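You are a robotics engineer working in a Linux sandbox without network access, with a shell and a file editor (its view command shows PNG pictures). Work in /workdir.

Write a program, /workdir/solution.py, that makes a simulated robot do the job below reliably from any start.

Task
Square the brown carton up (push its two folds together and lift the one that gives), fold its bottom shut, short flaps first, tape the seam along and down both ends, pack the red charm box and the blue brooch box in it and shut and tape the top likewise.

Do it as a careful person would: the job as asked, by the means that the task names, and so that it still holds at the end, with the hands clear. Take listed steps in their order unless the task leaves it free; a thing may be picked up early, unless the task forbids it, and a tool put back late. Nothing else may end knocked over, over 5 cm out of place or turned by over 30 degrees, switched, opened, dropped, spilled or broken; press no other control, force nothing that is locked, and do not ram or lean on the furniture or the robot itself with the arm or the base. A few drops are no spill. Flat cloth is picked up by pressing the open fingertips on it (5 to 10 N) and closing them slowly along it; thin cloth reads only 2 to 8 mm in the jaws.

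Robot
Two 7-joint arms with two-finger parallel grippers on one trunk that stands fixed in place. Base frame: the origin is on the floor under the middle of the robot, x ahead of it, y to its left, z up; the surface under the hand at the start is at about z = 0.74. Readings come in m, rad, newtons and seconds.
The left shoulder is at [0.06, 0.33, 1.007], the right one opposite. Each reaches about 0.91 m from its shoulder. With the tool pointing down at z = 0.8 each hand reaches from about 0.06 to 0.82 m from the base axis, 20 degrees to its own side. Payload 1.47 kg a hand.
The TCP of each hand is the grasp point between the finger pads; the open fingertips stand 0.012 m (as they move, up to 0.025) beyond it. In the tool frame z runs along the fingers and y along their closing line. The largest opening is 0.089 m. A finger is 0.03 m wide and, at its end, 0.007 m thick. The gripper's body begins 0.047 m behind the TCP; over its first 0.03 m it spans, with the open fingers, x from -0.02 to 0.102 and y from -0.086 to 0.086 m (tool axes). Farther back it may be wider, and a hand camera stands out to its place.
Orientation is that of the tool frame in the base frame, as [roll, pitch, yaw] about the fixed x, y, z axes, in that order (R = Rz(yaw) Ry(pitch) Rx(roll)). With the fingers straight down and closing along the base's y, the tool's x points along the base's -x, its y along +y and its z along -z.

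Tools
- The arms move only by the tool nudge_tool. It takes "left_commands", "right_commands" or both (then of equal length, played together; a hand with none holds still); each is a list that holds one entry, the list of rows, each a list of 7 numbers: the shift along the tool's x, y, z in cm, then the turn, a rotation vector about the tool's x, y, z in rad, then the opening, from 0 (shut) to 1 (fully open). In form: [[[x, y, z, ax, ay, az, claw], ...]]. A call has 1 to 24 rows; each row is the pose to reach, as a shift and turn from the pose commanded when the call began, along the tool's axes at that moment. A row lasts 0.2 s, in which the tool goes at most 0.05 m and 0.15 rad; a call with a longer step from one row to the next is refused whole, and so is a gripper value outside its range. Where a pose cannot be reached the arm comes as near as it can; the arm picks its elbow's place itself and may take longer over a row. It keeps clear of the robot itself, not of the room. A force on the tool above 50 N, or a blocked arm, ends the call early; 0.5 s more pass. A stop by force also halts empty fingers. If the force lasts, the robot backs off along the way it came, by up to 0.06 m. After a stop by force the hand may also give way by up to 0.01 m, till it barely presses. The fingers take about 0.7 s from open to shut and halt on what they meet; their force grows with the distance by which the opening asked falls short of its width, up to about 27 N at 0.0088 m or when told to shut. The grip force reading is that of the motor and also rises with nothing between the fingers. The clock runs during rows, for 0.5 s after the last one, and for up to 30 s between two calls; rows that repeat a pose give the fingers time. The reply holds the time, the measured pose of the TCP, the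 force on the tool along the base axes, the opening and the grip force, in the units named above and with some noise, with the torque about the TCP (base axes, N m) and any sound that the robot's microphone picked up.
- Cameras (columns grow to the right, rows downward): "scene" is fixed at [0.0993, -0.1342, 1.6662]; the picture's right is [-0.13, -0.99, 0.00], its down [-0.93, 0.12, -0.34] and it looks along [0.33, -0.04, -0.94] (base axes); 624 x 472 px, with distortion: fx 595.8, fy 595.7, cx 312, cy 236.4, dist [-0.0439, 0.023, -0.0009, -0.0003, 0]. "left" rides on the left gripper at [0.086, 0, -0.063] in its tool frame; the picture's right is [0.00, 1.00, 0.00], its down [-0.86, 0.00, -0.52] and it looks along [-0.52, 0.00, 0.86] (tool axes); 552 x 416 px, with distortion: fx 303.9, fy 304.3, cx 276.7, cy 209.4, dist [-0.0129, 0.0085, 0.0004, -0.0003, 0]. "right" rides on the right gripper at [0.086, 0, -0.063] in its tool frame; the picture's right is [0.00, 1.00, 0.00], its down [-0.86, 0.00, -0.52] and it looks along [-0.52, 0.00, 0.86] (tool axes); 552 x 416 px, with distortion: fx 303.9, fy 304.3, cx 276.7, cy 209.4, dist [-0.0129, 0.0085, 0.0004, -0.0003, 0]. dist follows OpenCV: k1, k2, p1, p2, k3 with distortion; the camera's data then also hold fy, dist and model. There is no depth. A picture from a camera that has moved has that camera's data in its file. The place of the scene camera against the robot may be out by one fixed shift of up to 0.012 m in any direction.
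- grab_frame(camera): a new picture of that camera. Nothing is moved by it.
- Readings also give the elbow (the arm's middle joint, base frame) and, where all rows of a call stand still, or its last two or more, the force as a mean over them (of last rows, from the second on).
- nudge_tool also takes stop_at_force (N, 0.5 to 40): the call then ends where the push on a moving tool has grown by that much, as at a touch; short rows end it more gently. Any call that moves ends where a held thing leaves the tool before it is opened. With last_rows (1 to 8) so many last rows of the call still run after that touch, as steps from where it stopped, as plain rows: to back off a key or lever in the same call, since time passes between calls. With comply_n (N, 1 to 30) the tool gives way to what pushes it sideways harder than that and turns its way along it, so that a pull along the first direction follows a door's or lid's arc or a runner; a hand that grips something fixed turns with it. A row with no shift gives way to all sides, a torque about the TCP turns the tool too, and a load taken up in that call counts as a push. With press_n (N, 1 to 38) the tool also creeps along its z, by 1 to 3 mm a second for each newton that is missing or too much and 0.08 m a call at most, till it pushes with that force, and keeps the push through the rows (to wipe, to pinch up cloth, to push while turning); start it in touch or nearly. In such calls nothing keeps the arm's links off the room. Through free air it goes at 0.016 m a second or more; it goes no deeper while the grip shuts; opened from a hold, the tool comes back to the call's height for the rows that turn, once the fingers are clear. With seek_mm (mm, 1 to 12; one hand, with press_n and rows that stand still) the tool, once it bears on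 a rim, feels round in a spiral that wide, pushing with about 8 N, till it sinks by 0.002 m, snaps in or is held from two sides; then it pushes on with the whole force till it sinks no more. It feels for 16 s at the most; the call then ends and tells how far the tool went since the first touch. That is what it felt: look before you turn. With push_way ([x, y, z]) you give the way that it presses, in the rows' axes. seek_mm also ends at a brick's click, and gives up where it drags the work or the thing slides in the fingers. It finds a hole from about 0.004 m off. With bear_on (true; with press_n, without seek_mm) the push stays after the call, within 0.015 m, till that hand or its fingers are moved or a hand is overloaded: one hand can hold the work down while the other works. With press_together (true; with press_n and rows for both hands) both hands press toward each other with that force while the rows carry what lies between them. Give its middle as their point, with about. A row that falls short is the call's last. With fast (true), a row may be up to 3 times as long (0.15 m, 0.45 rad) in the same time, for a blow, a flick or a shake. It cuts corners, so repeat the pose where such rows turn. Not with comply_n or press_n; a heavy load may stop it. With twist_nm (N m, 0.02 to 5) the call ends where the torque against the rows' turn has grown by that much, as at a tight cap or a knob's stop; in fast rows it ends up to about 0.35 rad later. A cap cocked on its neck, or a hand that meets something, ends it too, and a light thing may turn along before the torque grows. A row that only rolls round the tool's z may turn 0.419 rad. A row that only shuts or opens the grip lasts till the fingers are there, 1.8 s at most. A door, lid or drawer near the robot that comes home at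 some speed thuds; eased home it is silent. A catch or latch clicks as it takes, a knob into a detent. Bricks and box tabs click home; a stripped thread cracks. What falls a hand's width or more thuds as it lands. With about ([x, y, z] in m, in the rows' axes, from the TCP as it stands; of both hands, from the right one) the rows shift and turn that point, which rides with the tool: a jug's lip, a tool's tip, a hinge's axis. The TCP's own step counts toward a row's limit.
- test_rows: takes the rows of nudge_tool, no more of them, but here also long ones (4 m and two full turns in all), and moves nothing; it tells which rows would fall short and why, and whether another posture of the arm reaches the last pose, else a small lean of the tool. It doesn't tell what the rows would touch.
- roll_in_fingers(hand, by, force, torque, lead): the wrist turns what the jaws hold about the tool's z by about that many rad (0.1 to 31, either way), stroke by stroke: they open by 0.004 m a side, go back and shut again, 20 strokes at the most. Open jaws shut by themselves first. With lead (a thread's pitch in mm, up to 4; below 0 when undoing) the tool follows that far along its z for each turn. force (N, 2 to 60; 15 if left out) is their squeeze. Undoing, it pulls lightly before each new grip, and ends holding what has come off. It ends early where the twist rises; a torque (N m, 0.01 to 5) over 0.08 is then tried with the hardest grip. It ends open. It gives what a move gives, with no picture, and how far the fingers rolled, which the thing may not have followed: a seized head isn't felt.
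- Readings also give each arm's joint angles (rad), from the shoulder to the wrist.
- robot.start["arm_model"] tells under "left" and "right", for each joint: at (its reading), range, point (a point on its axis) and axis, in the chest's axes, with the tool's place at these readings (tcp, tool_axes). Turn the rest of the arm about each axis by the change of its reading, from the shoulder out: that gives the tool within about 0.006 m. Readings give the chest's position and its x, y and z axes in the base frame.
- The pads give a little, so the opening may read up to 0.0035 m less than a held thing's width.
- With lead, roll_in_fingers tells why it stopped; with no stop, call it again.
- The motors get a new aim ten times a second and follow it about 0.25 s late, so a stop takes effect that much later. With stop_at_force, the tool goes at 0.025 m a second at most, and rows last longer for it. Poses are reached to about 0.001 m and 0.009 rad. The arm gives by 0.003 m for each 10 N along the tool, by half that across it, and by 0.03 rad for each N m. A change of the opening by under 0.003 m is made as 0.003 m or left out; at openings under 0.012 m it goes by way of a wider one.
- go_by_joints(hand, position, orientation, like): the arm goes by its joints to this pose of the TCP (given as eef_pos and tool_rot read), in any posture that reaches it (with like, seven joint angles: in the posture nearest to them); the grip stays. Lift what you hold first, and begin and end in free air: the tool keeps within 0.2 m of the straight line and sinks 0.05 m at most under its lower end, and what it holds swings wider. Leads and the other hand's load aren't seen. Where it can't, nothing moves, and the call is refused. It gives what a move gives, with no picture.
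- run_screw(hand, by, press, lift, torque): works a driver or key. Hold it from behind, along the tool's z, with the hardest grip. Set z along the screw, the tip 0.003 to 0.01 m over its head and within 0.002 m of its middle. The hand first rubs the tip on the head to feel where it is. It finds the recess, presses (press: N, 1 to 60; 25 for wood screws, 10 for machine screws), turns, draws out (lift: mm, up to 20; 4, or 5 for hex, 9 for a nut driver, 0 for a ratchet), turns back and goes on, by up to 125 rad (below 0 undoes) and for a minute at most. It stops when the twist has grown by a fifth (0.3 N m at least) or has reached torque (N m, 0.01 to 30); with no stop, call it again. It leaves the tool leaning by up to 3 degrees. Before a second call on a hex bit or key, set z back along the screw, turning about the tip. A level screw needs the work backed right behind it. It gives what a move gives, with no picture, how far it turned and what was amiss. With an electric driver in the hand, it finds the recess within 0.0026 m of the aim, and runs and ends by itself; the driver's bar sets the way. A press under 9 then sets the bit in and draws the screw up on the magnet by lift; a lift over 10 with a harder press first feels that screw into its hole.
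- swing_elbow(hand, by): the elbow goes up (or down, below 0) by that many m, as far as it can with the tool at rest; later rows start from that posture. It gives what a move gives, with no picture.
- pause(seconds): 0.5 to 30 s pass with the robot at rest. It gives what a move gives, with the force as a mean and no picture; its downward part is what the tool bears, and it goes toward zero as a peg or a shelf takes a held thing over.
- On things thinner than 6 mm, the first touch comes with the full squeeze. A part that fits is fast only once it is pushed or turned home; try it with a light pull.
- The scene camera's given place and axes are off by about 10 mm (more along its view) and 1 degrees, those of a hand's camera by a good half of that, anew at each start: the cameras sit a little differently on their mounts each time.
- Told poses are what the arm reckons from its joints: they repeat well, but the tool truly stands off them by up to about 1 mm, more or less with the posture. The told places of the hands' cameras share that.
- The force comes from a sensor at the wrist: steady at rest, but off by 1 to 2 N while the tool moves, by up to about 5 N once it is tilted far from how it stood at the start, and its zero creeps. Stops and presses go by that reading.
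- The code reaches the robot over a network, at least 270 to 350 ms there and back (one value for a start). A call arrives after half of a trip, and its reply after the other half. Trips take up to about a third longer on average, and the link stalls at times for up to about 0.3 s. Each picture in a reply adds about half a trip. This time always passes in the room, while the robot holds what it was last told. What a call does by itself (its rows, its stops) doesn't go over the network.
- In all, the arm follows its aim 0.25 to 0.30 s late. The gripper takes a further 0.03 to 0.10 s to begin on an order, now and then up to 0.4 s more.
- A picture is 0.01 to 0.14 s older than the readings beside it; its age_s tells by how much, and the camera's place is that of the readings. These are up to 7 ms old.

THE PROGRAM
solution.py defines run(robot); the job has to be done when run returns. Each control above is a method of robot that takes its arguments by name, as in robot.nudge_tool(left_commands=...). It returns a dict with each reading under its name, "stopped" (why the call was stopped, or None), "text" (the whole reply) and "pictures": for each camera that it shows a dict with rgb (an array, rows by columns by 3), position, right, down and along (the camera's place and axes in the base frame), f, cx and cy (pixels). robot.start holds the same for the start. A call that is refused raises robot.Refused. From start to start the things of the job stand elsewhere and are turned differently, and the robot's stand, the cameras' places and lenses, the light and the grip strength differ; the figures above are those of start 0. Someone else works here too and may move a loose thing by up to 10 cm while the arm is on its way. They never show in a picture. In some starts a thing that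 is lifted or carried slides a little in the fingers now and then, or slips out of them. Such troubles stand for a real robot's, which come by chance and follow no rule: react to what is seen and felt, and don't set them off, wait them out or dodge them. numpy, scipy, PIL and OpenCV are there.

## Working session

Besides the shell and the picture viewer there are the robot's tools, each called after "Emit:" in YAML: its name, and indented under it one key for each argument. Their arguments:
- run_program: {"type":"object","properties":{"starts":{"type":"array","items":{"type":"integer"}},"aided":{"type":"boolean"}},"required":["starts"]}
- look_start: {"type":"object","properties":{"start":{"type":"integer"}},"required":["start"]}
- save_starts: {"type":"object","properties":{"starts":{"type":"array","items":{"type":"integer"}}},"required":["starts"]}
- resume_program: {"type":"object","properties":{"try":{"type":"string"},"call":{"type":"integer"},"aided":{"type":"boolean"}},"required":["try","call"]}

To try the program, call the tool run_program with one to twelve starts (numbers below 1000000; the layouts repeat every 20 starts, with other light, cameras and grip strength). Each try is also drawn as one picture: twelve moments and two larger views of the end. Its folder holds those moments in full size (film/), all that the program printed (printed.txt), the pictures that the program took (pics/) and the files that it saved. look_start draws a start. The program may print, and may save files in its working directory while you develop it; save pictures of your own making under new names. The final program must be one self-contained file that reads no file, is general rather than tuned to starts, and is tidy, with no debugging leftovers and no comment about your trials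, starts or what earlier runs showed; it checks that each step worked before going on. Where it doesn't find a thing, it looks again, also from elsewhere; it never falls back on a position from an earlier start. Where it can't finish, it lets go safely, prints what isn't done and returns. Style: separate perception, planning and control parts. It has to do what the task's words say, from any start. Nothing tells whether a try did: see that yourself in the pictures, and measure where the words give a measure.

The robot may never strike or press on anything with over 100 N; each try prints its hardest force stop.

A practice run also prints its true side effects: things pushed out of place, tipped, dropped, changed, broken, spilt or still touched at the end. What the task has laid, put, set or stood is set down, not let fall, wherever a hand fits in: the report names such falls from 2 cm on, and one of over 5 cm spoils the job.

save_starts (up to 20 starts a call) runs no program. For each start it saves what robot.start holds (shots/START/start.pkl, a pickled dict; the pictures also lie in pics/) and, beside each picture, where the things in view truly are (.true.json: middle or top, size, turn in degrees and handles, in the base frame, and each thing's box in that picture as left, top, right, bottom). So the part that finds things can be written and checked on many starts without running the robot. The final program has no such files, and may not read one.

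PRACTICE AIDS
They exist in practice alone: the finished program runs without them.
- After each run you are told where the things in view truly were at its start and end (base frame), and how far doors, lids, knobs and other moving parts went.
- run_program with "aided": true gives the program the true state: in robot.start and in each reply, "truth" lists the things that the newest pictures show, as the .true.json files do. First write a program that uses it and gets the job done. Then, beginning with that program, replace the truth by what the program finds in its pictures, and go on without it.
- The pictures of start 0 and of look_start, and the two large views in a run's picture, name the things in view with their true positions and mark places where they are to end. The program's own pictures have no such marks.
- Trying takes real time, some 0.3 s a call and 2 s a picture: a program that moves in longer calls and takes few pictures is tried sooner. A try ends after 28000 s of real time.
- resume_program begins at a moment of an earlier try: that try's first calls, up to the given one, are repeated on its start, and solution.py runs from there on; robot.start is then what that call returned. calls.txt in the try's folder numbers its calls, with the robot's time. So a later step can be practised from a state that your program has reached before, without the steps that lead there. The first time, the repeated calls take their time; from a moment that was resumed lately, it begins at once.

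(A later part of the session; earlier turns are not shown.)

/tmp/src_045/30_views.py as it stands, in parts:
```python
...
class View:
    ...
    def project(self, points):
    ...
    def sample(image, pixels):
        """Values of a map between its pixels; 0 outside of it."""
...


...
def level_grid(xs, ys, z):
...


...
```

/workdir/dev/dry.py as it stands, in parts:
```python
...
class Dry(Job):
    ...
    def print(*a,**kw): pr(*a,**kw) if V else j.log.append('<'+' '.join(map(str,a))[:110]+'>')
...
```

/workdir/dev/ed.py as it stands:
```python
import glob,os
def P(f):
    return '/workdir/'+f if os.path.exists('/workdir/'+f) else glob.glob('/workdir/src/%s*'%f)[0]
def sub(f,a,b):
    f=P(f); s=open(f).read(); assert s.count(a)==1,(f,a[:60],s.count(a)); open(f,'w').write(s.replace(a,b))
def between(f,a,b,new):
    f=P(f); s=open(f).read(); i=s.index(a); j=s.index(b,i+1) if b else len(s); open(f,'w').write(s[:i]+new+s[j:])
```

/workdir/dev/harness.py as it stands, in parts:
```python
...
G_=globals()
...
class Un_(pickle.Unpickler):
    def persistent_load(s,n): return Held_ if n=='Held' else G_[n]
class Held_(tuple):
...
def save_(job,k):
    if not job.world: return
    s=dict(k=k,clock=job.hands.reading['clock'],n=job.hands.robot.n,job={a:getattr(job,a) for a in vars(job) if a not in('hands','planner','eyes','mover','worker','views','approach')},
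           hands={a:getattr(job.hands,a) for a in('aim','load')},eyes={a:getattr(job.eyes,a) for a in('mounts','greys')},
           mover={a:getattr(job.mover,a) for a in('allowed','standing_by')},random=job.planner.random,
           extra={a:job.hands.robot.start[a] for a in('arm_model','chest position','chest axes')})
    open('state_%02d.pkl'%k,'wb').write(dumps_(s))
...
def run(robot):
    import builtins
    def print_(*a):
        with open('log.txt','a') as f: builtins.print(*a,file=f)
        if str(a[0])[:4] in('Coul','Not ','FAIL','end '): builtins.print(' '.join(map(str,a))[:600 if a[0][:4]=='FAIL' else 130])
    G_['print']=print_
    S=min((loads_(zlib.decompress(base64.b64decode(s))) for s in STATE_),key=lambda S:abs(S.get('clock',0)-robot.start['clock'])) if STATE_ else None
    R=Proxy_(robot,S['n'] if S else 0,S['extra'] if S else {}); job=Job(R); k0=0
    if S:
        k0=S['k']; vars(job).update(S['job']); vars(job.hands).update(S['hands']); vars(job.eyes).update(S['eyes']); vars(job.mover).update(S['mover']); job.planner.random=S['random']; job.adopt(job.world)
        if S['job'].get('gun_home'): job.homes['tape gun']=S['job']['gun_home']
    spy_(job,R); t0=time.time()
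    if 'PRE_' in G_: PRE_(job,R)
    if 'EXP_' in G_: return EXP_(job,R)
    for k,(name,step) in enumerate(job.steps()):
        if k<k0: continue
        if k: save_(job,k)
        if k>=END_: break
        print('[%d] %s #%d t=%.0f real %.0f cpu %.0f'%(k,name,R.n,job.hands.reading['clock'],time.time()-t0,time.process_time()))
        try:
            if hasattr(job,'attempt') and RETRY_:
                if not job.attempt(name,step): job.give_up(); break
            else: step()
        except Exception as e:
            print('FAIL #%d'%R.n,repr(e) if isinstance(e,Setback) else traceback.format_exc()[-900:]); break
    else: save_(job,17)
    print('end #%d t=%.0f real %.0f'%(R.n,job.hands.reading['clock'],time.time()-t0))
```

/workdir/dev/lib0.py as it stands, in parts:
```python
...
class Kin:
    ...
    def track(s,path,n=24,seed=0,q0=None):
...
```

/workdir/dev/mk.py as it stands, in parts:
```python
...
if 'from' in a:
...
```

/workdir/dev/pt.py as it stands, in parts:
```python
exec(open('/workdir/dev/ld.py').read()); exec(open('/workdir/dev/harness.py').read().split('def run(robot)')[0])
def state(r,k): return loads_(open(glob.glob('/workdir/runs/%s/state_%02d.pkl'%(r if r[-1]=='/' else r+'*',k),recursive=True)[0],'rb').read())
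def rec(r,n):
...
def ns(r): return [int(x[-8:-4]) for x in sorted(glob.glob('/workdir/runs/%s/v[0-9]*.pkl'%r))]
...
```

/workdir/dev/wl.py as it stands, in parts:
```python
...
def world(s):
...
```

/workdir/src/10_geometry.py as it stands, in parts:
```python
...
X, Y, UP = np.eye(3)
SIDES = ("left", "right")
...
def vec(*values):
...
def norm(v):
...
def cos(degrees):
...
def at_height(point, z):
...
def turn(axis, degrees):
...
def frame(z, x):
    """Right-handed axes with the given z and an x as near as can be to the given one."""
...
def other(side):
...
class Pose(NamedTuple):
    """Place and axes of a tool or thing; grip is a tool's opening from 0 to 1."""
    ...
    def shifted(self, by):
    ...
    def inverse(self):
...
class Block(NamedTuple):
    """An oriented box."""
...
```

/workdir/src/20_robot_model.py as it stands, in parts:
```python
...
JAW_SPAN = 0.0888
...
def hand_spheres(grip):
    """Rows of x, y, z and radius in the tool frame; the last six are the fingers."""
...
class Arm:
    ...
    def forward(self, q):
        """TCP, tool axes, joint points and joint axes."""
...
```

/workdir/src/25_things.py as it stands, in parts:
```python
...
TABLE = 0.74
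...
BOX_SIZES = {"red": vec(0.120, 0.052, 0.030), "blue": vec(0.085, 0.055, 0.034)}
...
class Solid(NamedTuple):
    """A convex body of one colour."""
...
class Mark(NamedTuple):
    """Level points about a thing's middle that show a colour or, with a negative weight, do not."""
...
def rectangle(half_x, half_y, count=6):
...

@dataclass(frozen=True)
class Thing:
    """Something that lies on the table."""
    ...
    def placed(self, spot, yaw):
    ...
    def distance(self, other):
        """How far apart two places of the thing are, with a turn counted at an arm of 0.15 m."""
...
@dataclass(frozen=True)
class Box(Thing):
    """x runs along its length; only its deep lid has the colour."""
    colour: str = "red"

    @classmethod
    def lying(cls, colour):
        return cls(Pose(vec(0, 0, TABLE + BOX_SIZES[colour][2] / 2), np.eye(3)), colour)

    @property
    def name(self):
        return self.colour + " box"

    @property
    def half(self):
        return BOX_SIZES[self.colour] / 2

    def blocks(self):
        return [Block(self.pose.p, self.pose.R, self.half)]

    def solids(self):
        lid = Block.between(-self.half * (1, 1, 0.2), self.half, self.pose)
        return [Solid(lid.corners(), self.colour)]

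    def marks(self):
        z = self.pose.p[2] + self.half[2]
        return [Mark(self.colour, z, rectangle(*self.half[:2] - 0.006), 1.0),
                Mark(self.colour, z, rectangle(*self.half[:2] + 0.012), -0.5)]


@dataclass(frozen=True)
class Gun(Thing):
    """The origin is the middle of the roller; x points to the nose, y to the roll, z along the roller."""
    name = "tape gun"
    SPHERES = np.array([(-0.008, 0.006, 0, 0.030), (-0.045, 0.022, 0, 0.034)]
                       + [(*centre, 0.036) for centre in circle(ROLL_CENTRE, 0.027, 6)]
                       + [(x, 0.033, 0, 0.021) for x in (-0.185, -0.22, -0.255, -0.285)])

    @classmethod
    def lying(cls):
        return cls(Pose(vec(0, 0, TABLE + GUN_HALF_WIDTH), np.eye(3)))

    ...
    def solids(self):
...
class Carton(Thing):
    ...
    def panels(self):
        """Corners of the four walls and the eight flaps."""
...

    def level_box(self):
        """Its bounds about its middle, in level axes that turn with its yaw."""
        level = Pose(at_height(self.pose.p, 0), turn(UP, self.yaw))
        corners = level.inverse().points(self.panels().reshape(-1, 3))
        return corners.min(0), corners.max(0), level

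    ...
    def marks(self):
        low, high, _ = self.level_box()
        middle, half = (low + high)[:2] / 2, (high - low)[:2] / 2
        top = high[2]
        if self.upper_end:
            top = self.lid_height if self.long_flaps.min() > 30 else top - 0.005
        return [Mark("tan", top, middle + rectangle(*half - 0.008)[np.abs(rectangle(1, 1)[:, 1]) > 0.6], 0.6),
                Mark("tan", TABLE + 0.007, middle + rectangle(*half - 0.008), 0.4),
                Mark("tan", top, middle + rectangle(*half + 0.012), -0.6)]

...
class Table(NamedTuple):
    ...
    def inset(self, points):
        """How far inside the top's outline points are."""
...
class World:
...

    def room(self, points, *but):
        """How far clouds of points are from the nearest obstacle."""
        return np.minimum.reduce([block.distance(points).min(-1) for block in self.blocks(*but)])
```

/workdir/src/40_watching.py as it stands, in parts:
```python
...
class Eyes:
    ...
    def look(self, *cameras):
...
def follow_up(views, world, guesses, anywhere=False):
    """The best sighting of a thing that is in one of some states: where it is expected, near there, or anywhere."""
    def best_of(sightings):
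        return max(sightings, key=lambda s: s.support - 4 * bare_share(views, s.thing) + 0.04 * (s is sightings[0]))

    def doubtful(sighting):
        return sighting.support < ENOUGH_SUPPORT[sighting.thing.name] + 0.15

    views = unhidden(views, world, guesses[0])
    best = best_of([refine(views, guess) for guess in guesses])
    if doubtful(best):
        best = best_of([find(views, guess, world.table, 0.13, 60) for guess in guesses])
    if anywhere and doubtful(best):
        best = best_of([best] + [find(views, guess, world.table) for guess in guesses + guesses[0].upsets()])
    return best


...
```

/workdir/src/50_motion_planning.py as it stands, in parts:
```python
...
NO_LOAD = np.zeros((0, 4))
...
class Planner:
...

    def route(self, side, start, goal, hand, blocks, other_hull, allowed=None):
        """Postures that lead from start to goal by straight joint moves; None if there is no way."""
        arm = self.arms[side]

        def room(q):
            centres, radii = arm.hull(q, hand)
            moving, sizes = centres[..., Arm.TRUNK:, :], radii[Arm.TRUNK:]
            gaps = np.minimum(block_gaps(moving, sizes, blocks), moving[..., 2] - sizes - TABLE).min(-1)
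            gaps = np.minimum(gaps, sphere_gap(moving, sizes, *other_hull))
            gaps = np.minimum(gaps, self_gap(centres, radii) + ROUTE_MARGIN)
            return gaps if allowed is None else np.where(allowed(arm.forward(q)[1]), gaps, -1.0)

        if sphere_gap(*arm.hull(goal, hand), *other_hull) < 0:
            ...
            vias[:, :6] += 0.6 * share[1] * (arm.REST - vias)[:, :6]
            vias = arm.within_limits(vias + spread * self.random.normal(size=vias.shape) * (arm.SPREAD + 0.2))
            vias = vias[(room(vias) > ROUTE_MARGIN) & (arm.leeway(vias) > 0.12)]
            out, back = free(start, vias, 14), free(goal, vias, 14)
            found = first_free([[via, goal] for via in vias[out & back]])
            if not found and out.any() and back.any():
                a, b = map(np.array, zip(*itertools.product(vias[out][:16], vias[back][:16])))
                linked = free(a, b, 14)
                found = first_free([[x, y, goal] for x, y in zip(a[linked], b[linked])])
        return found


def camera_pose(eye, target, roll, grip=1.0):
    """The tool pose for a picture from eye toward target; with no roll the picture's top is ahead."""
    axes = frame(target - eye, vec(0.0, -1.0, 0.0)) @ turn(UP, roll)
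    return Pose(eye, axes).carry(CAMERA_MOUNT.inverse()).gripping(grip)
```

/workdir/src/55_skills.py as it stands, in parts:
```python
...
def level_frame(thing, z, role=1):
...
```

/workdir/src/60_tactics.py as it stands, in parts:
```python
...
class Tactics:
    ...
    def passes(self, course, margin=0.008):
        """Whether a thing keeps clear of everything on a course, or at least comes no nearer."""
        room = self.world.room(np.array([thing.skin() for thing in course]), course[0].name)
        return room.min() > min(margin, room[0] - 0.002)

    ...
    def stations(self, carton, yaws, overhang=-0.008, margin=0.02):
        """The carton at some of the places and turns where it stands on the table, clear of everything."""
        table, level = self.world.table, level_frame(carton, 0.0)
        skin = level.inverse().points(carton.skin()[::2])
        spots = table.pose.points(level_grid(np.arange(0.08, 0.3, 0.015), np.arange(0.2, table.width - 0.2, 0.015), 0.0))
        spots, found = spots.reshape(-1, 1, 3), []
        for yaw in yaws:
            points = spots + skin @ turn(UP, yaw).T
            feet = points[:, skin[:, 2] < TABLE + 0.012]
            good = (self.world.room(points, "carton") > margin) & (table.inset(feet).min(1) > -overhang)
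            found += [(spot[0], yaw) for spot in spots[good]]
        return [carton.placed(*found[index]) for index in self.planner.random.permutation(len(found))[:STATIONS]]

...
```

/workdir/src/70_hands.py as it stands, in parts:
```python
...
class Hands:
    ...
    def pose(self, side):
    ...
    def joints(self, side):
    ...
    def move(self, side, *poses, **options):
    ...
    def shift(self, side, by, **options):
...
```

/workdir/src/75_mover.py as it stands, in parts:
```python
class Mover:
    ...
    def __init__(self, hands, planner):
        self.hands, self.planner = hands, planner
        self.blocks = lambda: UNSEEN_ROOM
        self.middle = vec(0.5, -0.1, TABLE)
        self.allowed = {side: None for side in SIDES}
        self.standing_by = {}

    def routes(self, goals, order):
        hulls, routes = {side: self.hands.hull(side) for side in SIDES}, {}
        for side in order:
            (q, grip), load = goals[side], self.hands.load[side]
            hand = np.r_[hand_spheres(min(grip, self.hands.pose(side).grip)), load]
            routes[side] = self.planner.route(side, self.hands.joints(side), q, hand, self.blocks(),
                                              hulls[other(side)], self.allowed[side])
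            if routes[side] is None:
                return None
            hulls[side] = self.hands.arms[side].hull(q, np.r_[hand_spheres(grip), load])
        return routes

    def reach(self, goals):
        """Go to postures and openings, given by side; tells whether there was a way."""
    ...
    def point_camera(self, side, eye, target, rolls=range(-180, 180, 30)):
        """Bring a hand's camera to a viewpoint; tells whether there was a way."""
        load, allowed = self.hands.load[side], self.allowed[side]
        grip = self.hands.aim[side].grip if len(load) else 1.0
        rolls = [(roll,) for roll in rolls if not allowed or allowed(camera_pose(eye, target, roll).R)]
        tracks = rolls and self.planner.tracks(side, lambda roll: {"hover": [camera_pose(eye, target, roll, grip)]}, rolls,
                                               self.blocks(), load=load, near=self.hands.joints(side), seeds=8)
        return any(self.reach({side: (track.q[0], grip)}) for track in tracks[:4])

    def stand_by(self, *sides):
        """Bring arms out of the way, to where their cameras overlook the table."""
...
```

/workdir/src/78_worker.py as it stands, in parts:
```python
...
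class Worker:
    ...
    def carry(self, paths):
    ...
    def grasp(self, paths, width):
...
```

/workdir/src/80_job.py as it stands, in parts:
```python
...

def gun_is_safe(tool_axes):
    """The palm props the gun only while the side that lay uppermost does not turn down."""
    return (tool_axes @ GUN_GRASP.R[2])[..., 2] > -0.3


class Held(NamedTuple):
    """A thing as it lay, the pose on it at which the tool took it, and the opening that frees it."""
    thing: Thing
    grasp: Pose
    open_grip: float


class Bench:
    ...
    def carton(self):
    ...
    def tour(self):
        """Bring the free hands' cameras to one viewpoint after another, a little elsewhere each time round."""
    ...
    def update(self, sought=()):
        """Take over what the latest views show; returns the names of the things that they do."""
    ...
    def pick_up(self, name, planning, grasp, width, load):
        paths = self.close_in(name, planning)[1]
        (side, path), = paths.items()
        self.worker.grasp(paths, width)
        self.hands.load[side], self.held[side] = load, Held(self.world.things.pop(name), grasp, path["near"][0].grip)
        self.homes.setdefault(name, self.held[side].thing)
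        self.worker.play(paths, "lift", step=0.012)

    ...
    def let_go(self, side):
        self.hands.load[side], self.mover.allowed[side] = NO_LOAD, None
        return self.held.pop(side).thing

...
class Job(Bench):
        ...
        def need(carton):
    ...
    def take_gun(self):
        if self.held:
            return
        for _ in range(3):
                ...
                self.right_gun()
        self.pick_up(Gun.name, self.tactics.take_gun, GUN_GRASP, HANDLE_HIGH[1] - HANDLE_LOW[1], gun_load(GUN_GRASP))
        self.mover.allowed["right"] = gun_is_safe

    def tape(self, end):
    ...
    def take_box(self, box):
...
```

```bash
cd /workdir; cat > /tmp/e.py <<'EOF'
exec(open('/workdir/dev/ed.py').read())
# 1. exact clearance
between('25','    def level_box(self):','    def solids(self):\n        return [Solid(corners','''    def bounds(self, origin):
        """Its least and greatest coordinates in a frame."""
        corners = origin.inverse().points(self.panels().reshape(-1, 3))
        return corners.min(0), corners.max(0)

    def blocks(self):
        return [Block.between(*self.bounds(self.pose), self.pose)]

''')
sub('25',"        low, high, _ = self.level_box()\n","        low, high = self.bounds(Pose(at_height(self.pose.p, 0), turn(UP, self.yaw)))\n")
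sub('25','''    def room(self, points, *but):
        """How far clouds of points are from the nearest obstacle."""
        return np.minimum.reduce([block.distance(points).min(-1) for block in self.blocks(*but)])
''','''    def corners(self, *but):
        return np.concatenate([block.corners() for block in self.blocks(*but)])

    def room(self, points, *but):
        """How far clouds of points are from the nearest obstacle."""
        return np.minimum.reduce([block.distance(points).min(-1) for block in self.blocks(*but)])

    def room_around(self, thing):
        """How far a thing is from everything else."""
        corners = self.corners(thing.name)
        return min(self.room(thing.skin(), thing.name), *(block.distance(corners).min() for block in thing.blocks()))
''')
sub('60','''        room = self.world.room(np.array([thing.skin() for thing in course]), course[0].name)
        return room.min() > min(margin, room[0] - 0.002)''','''        room = [self.world.room_around(thing) for thing in course]
        return min(room) > min(margin, room[0] - 0.002)''')
between('60','        table, level = self.world.table, level_frame(carton, 0.0)','        return [carton.placed(*found[index])','''        table, level, (body,) = self.world.table, level_frame(carton, 0.0), carton.blocks()
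        skin, corners = level.inverse().points(carton.skin()[::2]), self.world.corners("carton")
        spots = level_grid(np.arange(0.08, 0.3, 0.015), np.arange(0.2, table.width - 0.2, 0.015), 0.0)
        spots, found = table.pose.points(spots).reshape(-1, 1, 3), []
        for yaw in yaws:
            points, around = spots + skin @ turn(UP, yaw).T, level.points((corners - spots) @ turn(UP, yaw))
            room = np.minimum(self.world.room(points, "carton"), body.distance(around).min(1))
            footing = table.inset(points[:, skin[:, 2] < TABLE + 0.012]).min(1)
            found += [(spot[0], yaw) for spot in spots[(room > margin) & (footing > -overhang)]]
''')
# 3. cares
sub('50','''    def route(self, side, start, goal, hand, blocks, other_hull, allowed=None):
        """Postures that lead from start to goal by straight joint moves; None if there is no way."""
        arm = self.arms[side]
''','''    def route(self, side, start, goal, hand, blocks, other_hull, cares=()):
        """Postures that lead from start to goal by straight joint moves; None if there is no way.

        cares give margins, for the tool's place and axes, that are to stay above zero or else no worse than
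        at the route's ends. All but the first are given up, one by one, where they leave no way.
        """
        arm = self.arms[side]
        floors = [min(0, *care(*arm.forward(np.array([start, goal]))[:2])) - 0.01 for care in cares]
''')
sub('50',"            return gaps if allowed is None else np.where(allowed(arm.forward(q)[1]), gaps, -1.0)\n",
'''            for care, floor in zip(cares, floors):
                gaps = np.where(care(*arm.forward(q)[:2]) > floor, gaps, -1.0)
            return gaps
''')
sub('50','''for x, y in zip(a[linked], b[linked])])
        return found
''','''for x, y in zip(a[linked], b[linked])])
        if not found and len(cares) > 1:
            return self.route(side, start, goal, hand, blocks, other_hull, cares[:-1])
        return found


def carrying_cares(grasp, table):
    """A load is never turned over, and is best carried level and low over the table, in case it slips."""
    def upright(R):
        return (R @ grasp.R[2])[..., 2]

    return (lambda p, R: upright(R) + 0.3, lambda p, R: table.inset(p) - 0.04,
            lambda p, R: TABLE + 0.33 - p[..., 2], lambda p, R: upright(R) - cos(25))
''')
sub('75',"self.allowed = {side: None for side in SIDES}","self.cares = {side: () for side in SIDES}")
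sub('75',"hulls[other(side)], self.allowed[side])","hulls[other(side)], self.cares[side])")
between('75',"        load, allowed = self.hands.load[side], self.allowed[side]","        return any(self.reach({side: (track.q[0], grip)})",'''        load, needs = self.hands.load[side], self.cares[side][:1]
        grip = self.hands.aim[side].grip if len(load) else 1.0
        poses = [camera_pose(eye, target, roll, grip) for roll in rolls]
        choices = [(pose,) for pose in poses if all(need(pose.p, pose.R) > 0 for need in needs)]
        tracks = choices and self.planner.tracks(side, lambda pose: {"hover": [pose]}, choices, self.blocks(),
                                                 load=load, near=self.hands.joints(side), seeds=8)
''')
between('80','def gun_is_safe(tool_axes):','class Held(NamedTuple):','')
sub('80','''        self.mover.allowed["right"] = gun_is_safe\n''','')
sub('80',"self.hands.load[side], self.mover.allowed[side] = NO_LOAD, None","self.hands.load[side], self.mover.cares[side] = NO_LOAD, ()")
sub('80','''        self.hands.load[side], self.held[side] = load, Held(self.world.things.pop(name), grasp, path["near"][0].grip)
''','''        self.hands.load[side], self.mover.cares[side] = load, carrying_cares(grasp, self.world.table)
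        self.held[side] = Held(self.world.things.pop(name), grasp, path["near"][0].grip)
''')
sub('dev/harness.py',"for a in('allowed','standing_by')","for a in('standing_by',)")
sub('dev/harness.py',"        if S['job'].get('gun_home')","        for d,h in job.held.items(): job.mover.cares[d]=carrying_cares(h.grasp,job.world.table)\n        if S['job'].get('gun_home')")
sub('dev/harness.py',"return Held_ if n=='Held' else G_[n]","return Held_ if n=='Held' else G_.get(n)")
EOF
python3 /tmp/e.py; cat dev/vv.py; cat dev/wl.py | head -40; export OMP_NUM_THREADS=1 OPENBLAS_NUM_THREADS=1; (python3 dev/dry.py 0 1 2 3 4 5 6 7 8 9 > /tmp/d1.txt 2>&1 &) ; (python3 dev/dry.py 10 11 12 13 14 15 16 17 18 19 > /tmp/d2.txt 2>&1 &)
```

```text
# vv.py run n1 n2 ... -> view/a.png (3 per row)
exec(open('/workdir/dev/pt.py').read())
r=sys.argv[1]+'/'; ims=[]
for n in map(int,sys.argv[2:]):
    d=rec(r,n); im=draw(d['view'],*d['world'].things.values()) if os.environ.get('D') else d['view'].rgb.copy()
    im=cv2.resize(im,(520,392)); cv2.putText(im,'%d %s'%(n,d['camera']),(4,16),0,0.55,(255,255,0),2); ims.append(im)
while len(ims)%3: ims.append(ims[0]*0)
cv2.imwrite('/workdir/view/a.png',np.vstack([np.hstack(ims[i:i+3]) for i in range(0,len(ims),3)])[...,::-1])
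exec(open('/workdir/dev/ld.py').read())
WS=pickle.load(open('/workdir/dev/worlds.pkl','rb'))
H=Hands(Fake(start(0))); P=Planner(H.arms)
def world(s):
    (tp,_,w),lf,th=WS[s]; W=World(Table(Pose(*tp),w),[Block(*b) for b in lf])
    for t in (Carton.flat(),Box.lying('red'),Box.lying('blue'),Gun.lying()): W.things[t.name]=t.placed(*th[t.name])
    return W,Tactics(P,W)
def standing(end):
    return Carton(Pose(np.zeros(3),frame(UP*end,X))).settled()
def why(side,skill,choice,blocks,work=(),load=NO_LOAD,seeds=12):
    arm=P.arms[side]; path=skill(*choice); st=[k for k,v in path.items() for _ in v]; path=sum(path.values(),[])
    p=np.array([x.p for x in path]); R=np.array([x.R for x in path]); hand=np.array([np.r_[hand_spheres(x.grip),load] for x in path])
    body=len(hand[0])-len(load)-FINGER_SPHERES; tool=p[:,None]+hand[...,:3]@R.swapaxes(-1,-2); gaps=block_gaps(tool,hand[0,:,3],blocks)
    gaps[...,:body]=np.minimum(gaps[...,:body],tool[...,:body,2]-hand[0,:body,3]-TABLE)-0.003
    s=norm(p-0.22*R[...,2]-arm.shoulder); k=np.unravel_index(gaps.argmin(),gaps.shape)
    o='%s %s room %.3f@%s/%d stretch %.2f-%.2f'%(side,choice if len(str(choice))<40 else '',gaps.min(),st[k[0]],k[1],s.min(),s.max())
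    q=arm.seeds(p[:1],R[:1],seeds)[0]; Q=np.zeros((len(q),0,7))
    for t in range(len(p)):
        q,m=arm.solve(p[t],R[t],q,8 if t==0 else 4,0.1*(t==0)*(np.arange(len(q))%2)[:,None]); g=(m<0.001)&(arm.leeway(q)>0.12)
        if not g.any(): return print(o,'IK lost at',t,st[t],m.min().round(4),q[m.argmin()].round(2))
        q,Q=q[g],np.concatenate([Q,q[:,None]],1)[g]
    c,r=arm.hull(Q,hand); L=slice(Arm.TRUNK,len(Arm.LINKS))
    print(o,'n',len(Q),'link',np.minimum(block_gaps(c[...,L,:],r[L],[*blocks,*work]),c[...,L,2]-r[L]-TABLE).min((1,2)).max().round(3),'self',self_gap(c,r).min(1).max().round(3))
def pairwhy(skill,vl,vr,blocks,work=()):
    a=P.tracks('left',skill,[vl],blocks,work); b=P.tracks('right',skill,[vr],blocks,work)
    if not a: why('left',skill,vl,blocks,work)
    if not b: why('right',skill,vr,blocks,work)
    if a and b:
        x,y=max(itertools.product(a,b),key=lambda t:t[0].gap(t[1])-0.001*(t[0].cost+t[1].cost)); G=sphere_gap(x.centres,x.radii,y.centres,y.radii); t=G.argmin(); g=norm(x.centres[t][:,None]-y.centres[t])-x.radii[:,None]-y.radii
        print('cost %.2f %.2f gap %.3f at %d %s spheres'%(x.cost,y.cost,G[t],t,x.stages[t]),np.array(np.unravel_index(g.argmin(),g.shape))-16,'q',x.q.min(0).round(1),x.q.max(0).round(1),y.q.min(0).round(1),y.q.max(0).round(1))
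def top(W,*extra,label=''):
    S=300; im=np.full((250,370,3),255,np.uint8)
    def px(p): return np.int32(np.c_[(0.45-p[:,1])*S,(0.92-p[:,0])*S])
    def poly(p,c): cv2.polylines(im,[cv2.convexHull(px(p))],True,c,1,cv2.LINE_AA)
    poly(W.table.pose.points(np.array([(0,0,0),(0,W.table.width,0),(TABLE_DEPTH,0,0),(TABLE_DEPTH,W.table.width,0.)])),(120,120,120))
    for b in W.fixtures[:4]: poly(b.corners(),(0,0,0))
    for n,t in W.things.items():
        for b in t.blocks(): poly(b.corners(),{'carton':(150,100,0),'red box':(255,0,0),'blue box':(0,0,255),'tape gun':(255,120,0)}[n])
    for t in extra: poly(t.blocks()[0].corners(),(0,170,0))
    cv2.putText(im,str(label),(4,16),0,0.55,(0,0,0),1); return im
```

```bash
cd /workdir; cat dev/pt.py; ls runs | tail -14; f=$(find runs/062_start42 -name log.txt); grep -n -A24 "^\[10\]" $f | cut -c1-170
```

```text
exec(open('/workdir/dev/ld.py').read()); exec(open('/workdir/dev/harness.py').read().split('def run(robot)')[0])
def state(r,k): return loads_(open(glob.glob('/workdir/runs/%s/state_%02d.pkl'%(r if r[-1]=='/' else r+'*',k),recursive=True)[0],'rb').read())
def rec(r,n):
    d=loads_(open(glob.glob('/workdir/runs/%s/v%04d.pkl'%(r if r[-1]=='/' else r+'*',n),recursive=True)[0],'rb').read())
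    v=View(d['camera'],{**d['pic'],'rgb':cv2.imdecode(d['pic']['rgb'],1)},d['spheres'])
    if d['mounts']: v.correct(d['mounts'][v.camera],d['greys'][v.camera])
    d['view']=v; return d
def draw(v,*things,col=(0,255,0)):
    im=v.rgb.copy()
    for th in things:
        S=th.solids(); V=np.concatenate([s.vertices for s in S]); a,b,sh,n,c=outline(v,S)
        for p in v.project(V[a]*(1-sh)+V[b]*sh): cv2.circle(im,(int(p[0]+.5),int(p[1]+.5)),1,col,-1)
    return im
def ns(r): return [int(x[-8:-4]) for x in sorted(glob.glob('/workdir/runs/%s/v[0-9]*.pkl'%r))]
def lines(r,*keys): return [(int(l.split('#')[1].split()[0]),l.strip()) for l in open('/workdir/runs/'+r+'/log.txt') if '#' in l and all(k in l for k in keys)]
def runs(p): return [x.split('/')[-1]+'/' for x in sorted(glob.glob('/workdir/runs/%s*'%p))]
061_start40
061_start6
062_start42
062_start44
062_start45
062_start46
062_start47
062_start48
062_start50
062_start52
062_start53
062_start55
062_start60
062_start61
70:[10] pack the red box #387 t=703 real 1221 cpu 70
71-   #392 at red box cost 0.80 {'l': (1,)} err 0,-1,0/-0.1 
72-   #400 go_by_joints stopped (left hand): the held thing left the tool; the commanded pose  heard: thud
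73-Could not pack the red box yet: the left arm did not get through: stopped (left hand): the held thing left the tool; the commanded pose is now the measured one
74-   #407 see 400,-138,4 sk88 3,2,4,5 s0.80 err 1,-1,2/0.1 | sk87 B90,90,90,90 @391,-61
75-   #407 see red box s0.84 err 1,-0,0/-1.2 up [0. 0. 1.] at [0.669 0.09 ] -42
76-   #413 at red box cost 0.39 {'l': (1,)} err 1,-1,0/-0.3 
77-   #425 at carton cost 0.50 {'l': (-1, 1)} err 0,-1,2/0.2 
78-   #426 held red box s1.00 d [-0.  0. -2.] [ 0.  -1.3  0. ] err -1,-1,-2/0.3
79-   #429 nudge_tool stopped in row 12 (left hand): the force on the tool changed by as muc
80-   #437 see 401,-137,4 sk87 2,2,2,3 s0.80 err 0,-0,2/0.3 | sk87 B90,90,90,90 @391,-61
81-[11] pack the blue box #444 t=800 real 1349 cpu 72
82-   #450 at blue box cost 0.21 {'l': (1,)} err -0,-0,0/-0.6 
83-   #463 at carton cost 0.47 {'l': (-1, 1)} err 0,-3,2/-0.1 
84-   #464 held blue box s1.00 d [-0.  0. -3.] [-0.  -2.4 -0. ] err 1,-1,-2/-0.6
85-   #467 nudge_tool stopped in row 12 (left hand): the force on the tool changed by as muc
86-   #475 see 401,-137,4 sk87 3,2,1,-1 s0.80 err 0,-0,2/0.2 | sk87 B90,90,90,90 @391,-61
87-[12] fold the top's short flaps #482 t=864 real 1442 cpu 73
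88-   #494 at carton cost 0.48 {'l': (-1,), 'r': (1,)} err -1,-1,2/0.7 
89-   #498 see 400,-138,5 sk87 1,3,2,0 s0.63 err -1,-1,2/0.7 | sk87 B90,90,90,90 @391,-61
90-   #509 see 400,-138,4 sk88 70,70,3,1 s0.80 err 0,-0,2/-0.8 | sk87 B90,90,90,90 T66,66,0,0 @391,-61
91-[13] fold the top's long flaps #509 t=911 real 1512 cpu 74
92-   #514 at carton cost 0.26 {'r': (-1, 1)} err 0,-4,2/-0.7 -> 368,-134,52 sk88 70,70,3,1
93-   #517 see 398,-143,4 sk88 70,70,4,-1 s0.80 err -0,-6,2/-0.8 | sk87 B90,90,90,90 T66,66,0,0 @391,-61
94-   #528 see 370,-133,52 sk88 70,72,2,-1 s0.79 err 0,-0,2/0.3 | sk87 B90,90,90,90 T66,66,0,0 @307,-88
```

```bash
cd /workdir; cat > /tmp/e.py <<'EOF'
exec(open('/workdir/dev/ed.py').read())
between('25','class Box(Thing):','@dataclass(frozen=True)\nclass Gun(Thing):','''class Box(Thing):
    """x runs along its length and z is up as it lies; facing tells where its deep lid is, which alone has the colour."""
    colour: str = "red"
    facing: tuple = (0, 0, 1)

    @classmethod
    def lying(cls, colour, facing=(0, 0, 1)):
        box = cls(Pose(UP * TABLE, np.eye(3)), colour, facing)
        return replace(box, pose=box.pose.shifted(UP * box.half[2]))

    @property
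    def name(self):
        return self.colour + " box"

    @property
    def upper_side(self):
        """1 with the lid up, -1 with the lid down, 0 on its side."""
        return self.facing[2]

    @property
    def half(self):
        return np.abs(frame(self.facing, X)) @ BOX_SIZES[self.colour] / 2

    def upsets(self):
        rests = (Box.lying(self.colour, facing) for facing in ((0, 0, 1), (0, 0, -1), (0, 1, 0)))
        return [box.placed(self.pose.p, self.yaw) for box in rests]

    def blocks(self):
        return [Block(self.pose.p, self.pose.R, self.half)]

    def lid(self):
        """In the box's own frame."""
        middle = 0.4 * self.half * self.facing
        return Block(middle, np.eye(3), self.half - np.abs(middle))

    def solids(self):
        return [Solid(self.pose.points(self.lid().corners()), self.colour)]

    def marks(self):
        (x, y, z), _, half = self.lid()
        z, inset, weight = (z, 0.0, 2.0) if self.upper_side < 0 else (z + half[2], 0.006, 1.0)
        return [Mark(self.colour, self.pose.p[2] + z, rectangle(*half[:2] - inset) + (x, y), weight),
                Mark(self.colour, self.pose.p[2] + z, rectangle(*half[:2] + 0.012) + (x, y), -0.5)]


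''')
sub('40',"    if anywhere and doubtful(best):","    if anywhere:")
EOF
python3 /tmp/e.py; cat > exp/upset.py <<'EOF'
def EXP_(job,R):
    H=job.hands
    def tr(n): return {k:v for k,v in R.T[n].items() if k not in('box','name')}
    def topple(box,roll):
        side=job.take_box(box); held=job.held[side]; b=held.thing
        Rr=b.pose.R@turn(X,roll); p=at_height(b.pose.p,TABLE+np.abs(Rr[2])@b.half+0.003)
        pose=Pose(p,Rr).carry(held.grasp)
        low=(pose.points(hand_spheres(0.8)[:,:3])[:,2]-hand_spheres(0.8)[:,3]).min()-TABLE
        pose=pose.shifted(UP*max(0,0.004-low)); print('low',low)
        print(H.move(side,pose.shifted(UP*0.06),pose,step=0.02))
        th=job.let_go(side); H.grip(side,(2*b.half[1]+0.016)/JAW_SPAN); H.shift(side,-pose.R[:,2]*0.05,step=0.01); H.shift(side,UP*0.1)
        job.lost[th.name]=th; job.mover.stand_by(); job.views=[v for c in job.tour() for v in job.look(c)]; print('TOUR',R.n,job.update([th.name]))
        n={'red':'red charm box','blue':'blue brooch box'}[box.colour]; print(tr(n),job.world.things.get(th.name))
        return side
    def sense(name):
        b=job.world.things[name]; return -np.sign(b.pose.R[0,1])*-1
    for c in('red','blue'):
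        topple(job.world.things[c+' box'],68*sense(c+' box'))
    save_(job,10); print('SAVED',R.n)
EOF
python3 dev/mk.py from=062_start44:10 exp=exp/upset.py; cat /tmp/d1.txt /tmp/d2.txt
```

```text
resume 062_start44 call 404
```

Emit:
resume_program:
  try: "062_start44"
  call: 404
  aided: true

```text
start 44: the program crashed; ended at 858 s after 71 calls; force stops 0; side effects: order brooch is still touched; order charms was dropped, not set down; red charm box was let fall 7 cm into its place; picture: runs/063_start44/film.png
truly, at the start (base frame, m): brown carton middle [0.495, -0.067, 0.742], turned 13.0 degrees; red charm box middle [0.659, 0.211, 0.755], turned -99.0 degrees; brown carton inside top [0.505, -0.111, 0.818], turned 13.0 degrees; blue brooch box middle [0.507, 0.159, 0.757], turned -141.0 degrees; brown carton left bottom flap middle [0.485, -0.157, 0.748], turned to 0.0 degrees (shut 90.0, open 0.0); brown carton left wall middle [0.466, -0.074, 0.748], turned to 2.0 degrees (shut 90.0, open 0.0); brown carton front bottom flap middle [0.515, -0.154, 0.742], turned to 0.0 degrees (shut 90.0, open 0.0); brown carton left top flap middle [0.447, 0.009, 0.748], turned to 0.0 degrees (shut 90.0, open 0.0); brown carton front top flap middle [0.475, 0.019, 0.742], turned to 0.0 degrees (shut 90.0, open 0.0); brown carton back bottom flap middle [0.661, -0.12, 0.751], turned to 0.0 degrees (shut 90.0, open 0.0); brown carton back wall middle [0.641, -0.033, 0.751], turned to 178.0 degrees (shut 90.0, open 0.0); red tape gun middle [0.591, -0.352, 0.769], turned 9.0 degrees; brown carton back top flap middle [0.621, 0.053, 0.751], turned to 0.0 degrees (shut 90.0, open 0.0)
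truly, at the end (base frame, m): brown carton middle [0.439, -0.059, 0.792], turned 58.0 degrees; red charm box middle [0.672, 0.212, 0.766], turned 92.0 degrees; brown carton inside top [0.504, -0.099, 0.748], turned 58.0 degrees; blue brooch box middle [0.508, 0.159, 0.847], turned -142.0 degrees; brown carton right top flap middle [0.562, -0.007, 0.877], turned to 1.5 degrees (shut 90.0, open 0.0); brown carton right wall middle [0.562, -0.006, 0.792], turned to 87.6 degrees (shut 90.0, open 0.0); brown carton front top flap middle [0.439, -0.059, 0.881], turned to 0.4 degrees (shut 90.0, open 0.0); brown carton right bottom flap middle [0.543, -0.039, 0.746], turned to 89.9 degrees (shut 90.0, open 0.0); brown carton front bottom flap middle [0.472, -0.079, 0.742], turned to 90.2 degrees (shut 90.0, open 0.0); brown carton back top flap middle [0.573, -0.135, 0.881], turned to -0.2 degrees (shut 90.0, open 0.0); brown carton back bottom flap middle [0.541, -0.114, 0.742], turned to 90.2 degrees (shut 90.0, open 0.0); brown carton back wall middle [0.573, -0.135, 0.792], turned to 92.4 degrees (shut 90.0, open 0.0); brown carton left bottom flap middle [0.469, -0.154, 0.746], turned to 89.9 degrees (shut 90.0, open 0.0); brown carton left top flap middle [0.45, -0.187, 0.877], turned to 0.5 degrees (shut 90.0, open 0.0); brown carton left wall middle [0.45, -0.188, 0.792], turned to 87.6 degrees (shut 90.0, open 0.0); carton leaflet middle [0.861, -0.051, 0.873], turned -84.0 degrees
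truly, parts that move: brown carton left bottom flap turns from 90 (shut) to 0 (open) degrees: 0 at the start, 0 to 137 on the way, 89.9 at the end; brown carton left wall turns from 90 (shut) to 0 (open) degrees: 2 at the start, 2 to 135 on the way, 87.6 at the end; brown carton front bottom flap turns from 90 (shut) to 0 (open) degrees: 0 at the start, 0 to 90.7 on the way, 90.2 at the end; brown carton left top flap turns from 90 (shut) to 0 (open) degrees: 0 at the start, 0 to 0.5 on the way, 0.5 at the end; brown carton front top flap turns from 90 (shut) to 0 (open) degrees: 0 at the start, -1.2 to 0.8 on the way, 0.4 at the end; brown carton back bottom flap turns from 90 (shut) to 0 (open) degrees: 0 at the start, -2.3 to 90.4 on the way, 90.2 at the end; brown carton back wall turns from 90 (shut) to 0 (open) degrees: 178 at the start, 45 to 178 on the way, 92.4 at the end; brown carton back top flap turns from 90 (shut) to 0 (open) degrees: 0 at the start, -2.3 to 2.2 on the way, -0.2 at the end
Traceback (most recent call last):
  File "solution.py", line 2819, in run
    if 'EXP_' in G_: return EXP_(job,R)
                            ~~~~^^^^^^^
  File "solution.py", line 2854, in EXP_
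    topple(job.world.things[c+' box'],68*sense(c+' box'))
    ~~~~~~^^^^^^^^^^^^^^^^^^^^^^^^^^^^^^^^^^^^^^^^^^^^^^^
  File "solution.py", line 2846, in topple
    print(H.move(side,pose.shifted(UP*0.06),pose,step=0.02))
          ~~~~~~^^^^^^^^^^^^^^^^^^^^^^^^^^^^^^^^^^^^^^^^^^^
  File "solution.py", line 2029, in move
    return self.follow({side: poses}, **options)
           ~~~~~~~~~~~^^^^^^^^^^^^^^^^^^^^^^^^^^
  File "solution.py", line 2005, in follow
    stop = self.note(self.robot.nudge_tool(**commands, **options))
                     ~~~~~~~~~~~~~~~~~~~~~^^^^^^^^^^^^^^^^^^^^^^^
  File "solution.py", line 2725, in f
    try: rep=getattr(s.r,k)(**a)
             ~~~~~~~~~~~~~~^^^^^
Refused: row 4 steps farther than a row can; nothing moved
```

```bash
cd /workdir; cat runs/063_start44/log.txt | cut -c1-330; python3 - <<'EOF'
exec(open('/workdir/dev/pt.py').read())
print(ns('063_start44'))
EOF
cat /tmp/d1.txt /tmp/d2.txt
```

```text
   #410 at red box cost 0.24 {'l': (1,)} err 1,0,0/0.5 
low -0.01808217383910493
   #416 nudge_tool stopped in row 11 (left hand): the arm was blocked; the commanded pose
stopped in row 11 (left hand): the arm was blocked; the commanded pose is now the measured one
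   #463 see 508,-97,58 sk88 3,2,2,1 s0.87 err 2,0,2/0.2 | sk88 B90,90,90,90 T0,2,0,0 @439,-59
   #463 see red box s0.87 err 3,-12,0/0.2 up [0. 0. 1.] at [0.675 0.2  ] 2
TOUR 463 {'tape gun', 'carton', 'red box', 'blue box'}
{'centre': [0.672, 0.212, 0.766], 'size': [0.052, 0.12, 0.03], 'yaw': 92.0, 'tilt': 90, 'foot_top_z': [0.74, 0.792]} Box(pose=Pose(p=array([0.675, 0.2  , 0.766]), R=array([[ 0.999, -0.039,  0.   ],
       [ 0.039,  0.999,  0.   ],
       [ 0.   ,  0.   ,  1.   ]]), grip=0.0), colour='red', facing=(0, 1, 0))
   #469 at blue box cost 0.21 {'l': (-1,)} err 2,0,0/-0.9 
low -0.013037857175735135
   #475 REFUSED nudge_tool row 4 steps farther than a row can; nothing moved
[408, 409, 412, 413, 424, 430, 435, 439, 444, 450, 454, 458, 461, 462, 463, 467, 468, 471, 472]
0 n475 113s drag squa <Could not square the carton up yet: the hand did not pin the carton> tipp 1.5 shor carr carr long gun_ 1.2 TAPE 2.0 yyy tipp tipp carr box_ pack box_ pack shor carr long gun_ 1.2 TAPE 0.7 yyy
1 n477 51s drag squa <Could not square the carton up yet: the hand did not pin the carton> tipp shor carr long gun_ TAPE 1.4 y.........y tipp tipp carr box_ pack box_ pack shor carr long gun_ TAPE 0.9 y.........y
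2 n457 80s drag squa 1.1 <Could not square the carton up yet: the hand did not pin the carton> tipp 1.7 shor carr long 1.7 gun_ 1.6 TAPE 0.7 yyy tipp 1.1 tipp 1.2 carr box_ pack box_ pack shor carr long gun_ 1.6 TAPE 1.2 y...yy
3 n456 46s drag squa <Could not square the carton up yet: the hand did not pin the carton> tipp 1.1 shor carr long gun_ TAPE 1.6 .........yy tipp tipp carr box_ pack box_ pack shor carr long gun_ TAPE 1.6 y.........y
4 n470 42s drag 1.3 squa <Could not square the carton up yet: the hand did not pin the carton> tipp shor carr long gun_ TAPE 1.3 .........yy tipp tipp carr box_ pack box_ pack shor carr long gun_ TAPE 1.0 ....yyy
5 n467 48s drag squa <Could not square the carton up yet: the hand did not pin the carton> tipp shor carr long gun_ TAPE 1.2 y....yy tipp tipp 1.1 carr box_ pack box_ pack shor carr long gun_ TAPE 1.5 y.........y
6 n433 90s squa <Could not square the carton up yet: the hand did not pin the carton> tipp shor carr long gun_ 1.4 TAPE 1.3 yyy tipp tipp carr box_ pack box_ pack shor carr long gun_ 1.4 TAPE 1.8 yyy
7 n451 57s drag squa <Could not square the carton up yet: the hand did not pin the carton> tipp shor carr long gun_ TAPE 1.6 yyy tipp tipp carr box_ pack box_ pack shor carr long gun_ TAPE 1.2 yyy
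8 n508 86s drag squa <Could not square the carton up yet: the hand did not pin the carton> tipp 1.2 shor carr long 1.2 gun_ 2.0 TAPE inf tipp 1.3 gun_ 2.0 yyy tipp tipp carr box_ pack box_ pack shor carr long gun_ 2.0 TAPE 1.8 yyy
9 n456 64s drag squa <Could not square the carton up yet: the hand did not pin the carton> tipp 1.9 shor carr long gun_ TAPE 0.8 yyy tipp 1.1 tipp carr box_ pack box_ pack shor carr long gun_ TAPE 1.4 yyy
10 n486 53s drag squa <Could not square the carton up yet: the hand did not pin the carton> tipp 1.3 shor carr long gun_ TAPE 1.7 .........yy tipp 1.3 tipp box_ pack box_ pack shor carr long gun_ TAPE 0.9 yyy
11 n465 54s drag squa <Could not square the carton up yet: the hand did not pin the carton> tipp shor carr long gun_ TAPE 1.3 .........yy tipp tipp carr box_ pack box_ pack shor carr long gun_ TAPE 2.0 ...yyy
12 n456 48s drag squa 1.1 <Could not square the carton up yet: the hand did not pin the carton> tipp 1.2 shor carr long gun_ 1.6 TAPE 1.7 yyy tipp tipp carr box_ pack box_ pack shor carr long 1.2 gun_ 1.6 TAPE 0.8 yyy
13 n485 63s drag squa <Could not square the carton up yet: the hand did not pin the carton> tipp 1.5 shor carr long gun_ 1.3 TAPE 1.1 yyy tipp tipp carr box_ pack box_ pack shor carr long 1.1 gun_ 1.3 TAPE 0.8 yyy
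14 n434 39s squa <Could not square the carton up yet: the hand did not pin the carton> tipp shor carr long gun_ 1.2 TAPE 1.4 y....yy tipp tipp carr box_ pack box_ pack shor carr long gun_ 1.2 TAPE 1.4 ...yyy
15 n458 75s drag squa <Could not square the carton up yet: the hand did not pin the carton> tipp 1.0 shor carr long gun_ TAPE 1.6 y.yy tipp tipp carr box_ pack box_ pack shor carr long gun_ TAPE 0.6 yyy
16 n477 52s drag drag squa <Could not square the carton up yet: the hand did not pin the carton> tipp 1.5 shor carr long gun_ TAPE 1.3 yyy tipp tipp carr box_ pack box_ pack shor carr long gun_ TAPE 0.9 ...yyy
17 n465 52s drag squa <Could not square the carton up yet: the hand did not pin the carton> tipp shor carr long gun_ 1.5 TAPE 1.9 y....yy tipp tipp carr box_ pack box_ pack shor carr long gun_ 1.5 TAPE 1.3 ...yyy
18 n457 56s drag squa <Could not square the carton up yet: the hand did not pin the carton> tipp shor carr long gun_ TAPE 1.5 y.........y tipp tipp carr box_ pack box_ pack shor carr long gun_ TAPE 0.9 y.........y
19 n452 69s drag squa 1.2 <Could not square the carton up yet: the hand did not pin the carton> tipp 1.5 shor carr long 1.1 gun_ TAPE 1.0 yyy tipp tipp 1.0 carr box_ pack box_ pack shor carr long gun_ TAPE 1.3 y.yy
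```

```bash
cd /workdir; export OMP_NUM_THREADS=1 OPENBLAS_NUM_THREADS=1; cat > /tmp/b.py <<'EOF'
exec(open('/workdir/dev/pt.py').read())
r='063_start44/'; ims=[]
b=Box.lying('red',(0,1,0)).placed(vec(.672,.212),182)
for n in (424,430,435,439,444,461,462,463):
    v=rec(r,n)['view']; c=v.project(b.pose.p); 
    ims.append(cv2.resize(cv2.getRectSubPix(v.rgb,(130,130),tuple(map(float,c))),(260,260),interpolation=cv2.INTER_CUBIC))
    pts=b.pose.points(np.array([(x,-0.009,0.026) for x in (-.04,0,.04)])); px=v.project(pts); t=(v.sample(v.tint,px)-v.grey).mean(0)
    tb=v.project(vec(.62,.12,TABLE)[None])
    print(n,v.camera,'hue %.0f str %.2f'%(np.degrees(np.arctan2(t[1],t[0])),norm(t)),v.sample(v.soft,px).mean(0).round(),v.sample(v.soft,tb).round())
cv2.imwrite('view/a.png',np.vstack([np.hstack(ims[:4]),np.hstack(ims[4:])])[...,::-1])
EOF
python3 /tmp/b.py
```

```text
424 left hue 134 str 0.09 [260. 251. 212.] [[173. 157. 142.]]
430 left hue 130 str 0.05 [260. 243. 212.] [[160. 146. 132.]]
435 left hue 88 str 0.07 [256. 231. 194.] [[158. 145. 131.]]
439 left hue 157 str 0.08 [259. 253. 221.] [[184. 169. 152.]]
444 right hue 60 str 0.09 [227. 205. 175.] [[98. 72. 47.]]
461 scene hue 63 str 0.12 [242. 216. 177.] [[139. 131. 120.]]
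462 left hue 135 str 0.05 [259. 243. 212.] [[172. 157. 143.]]
463 right hue 36 str 0.09 [228. 200. 174.] [[101.  74.  48.]]
```

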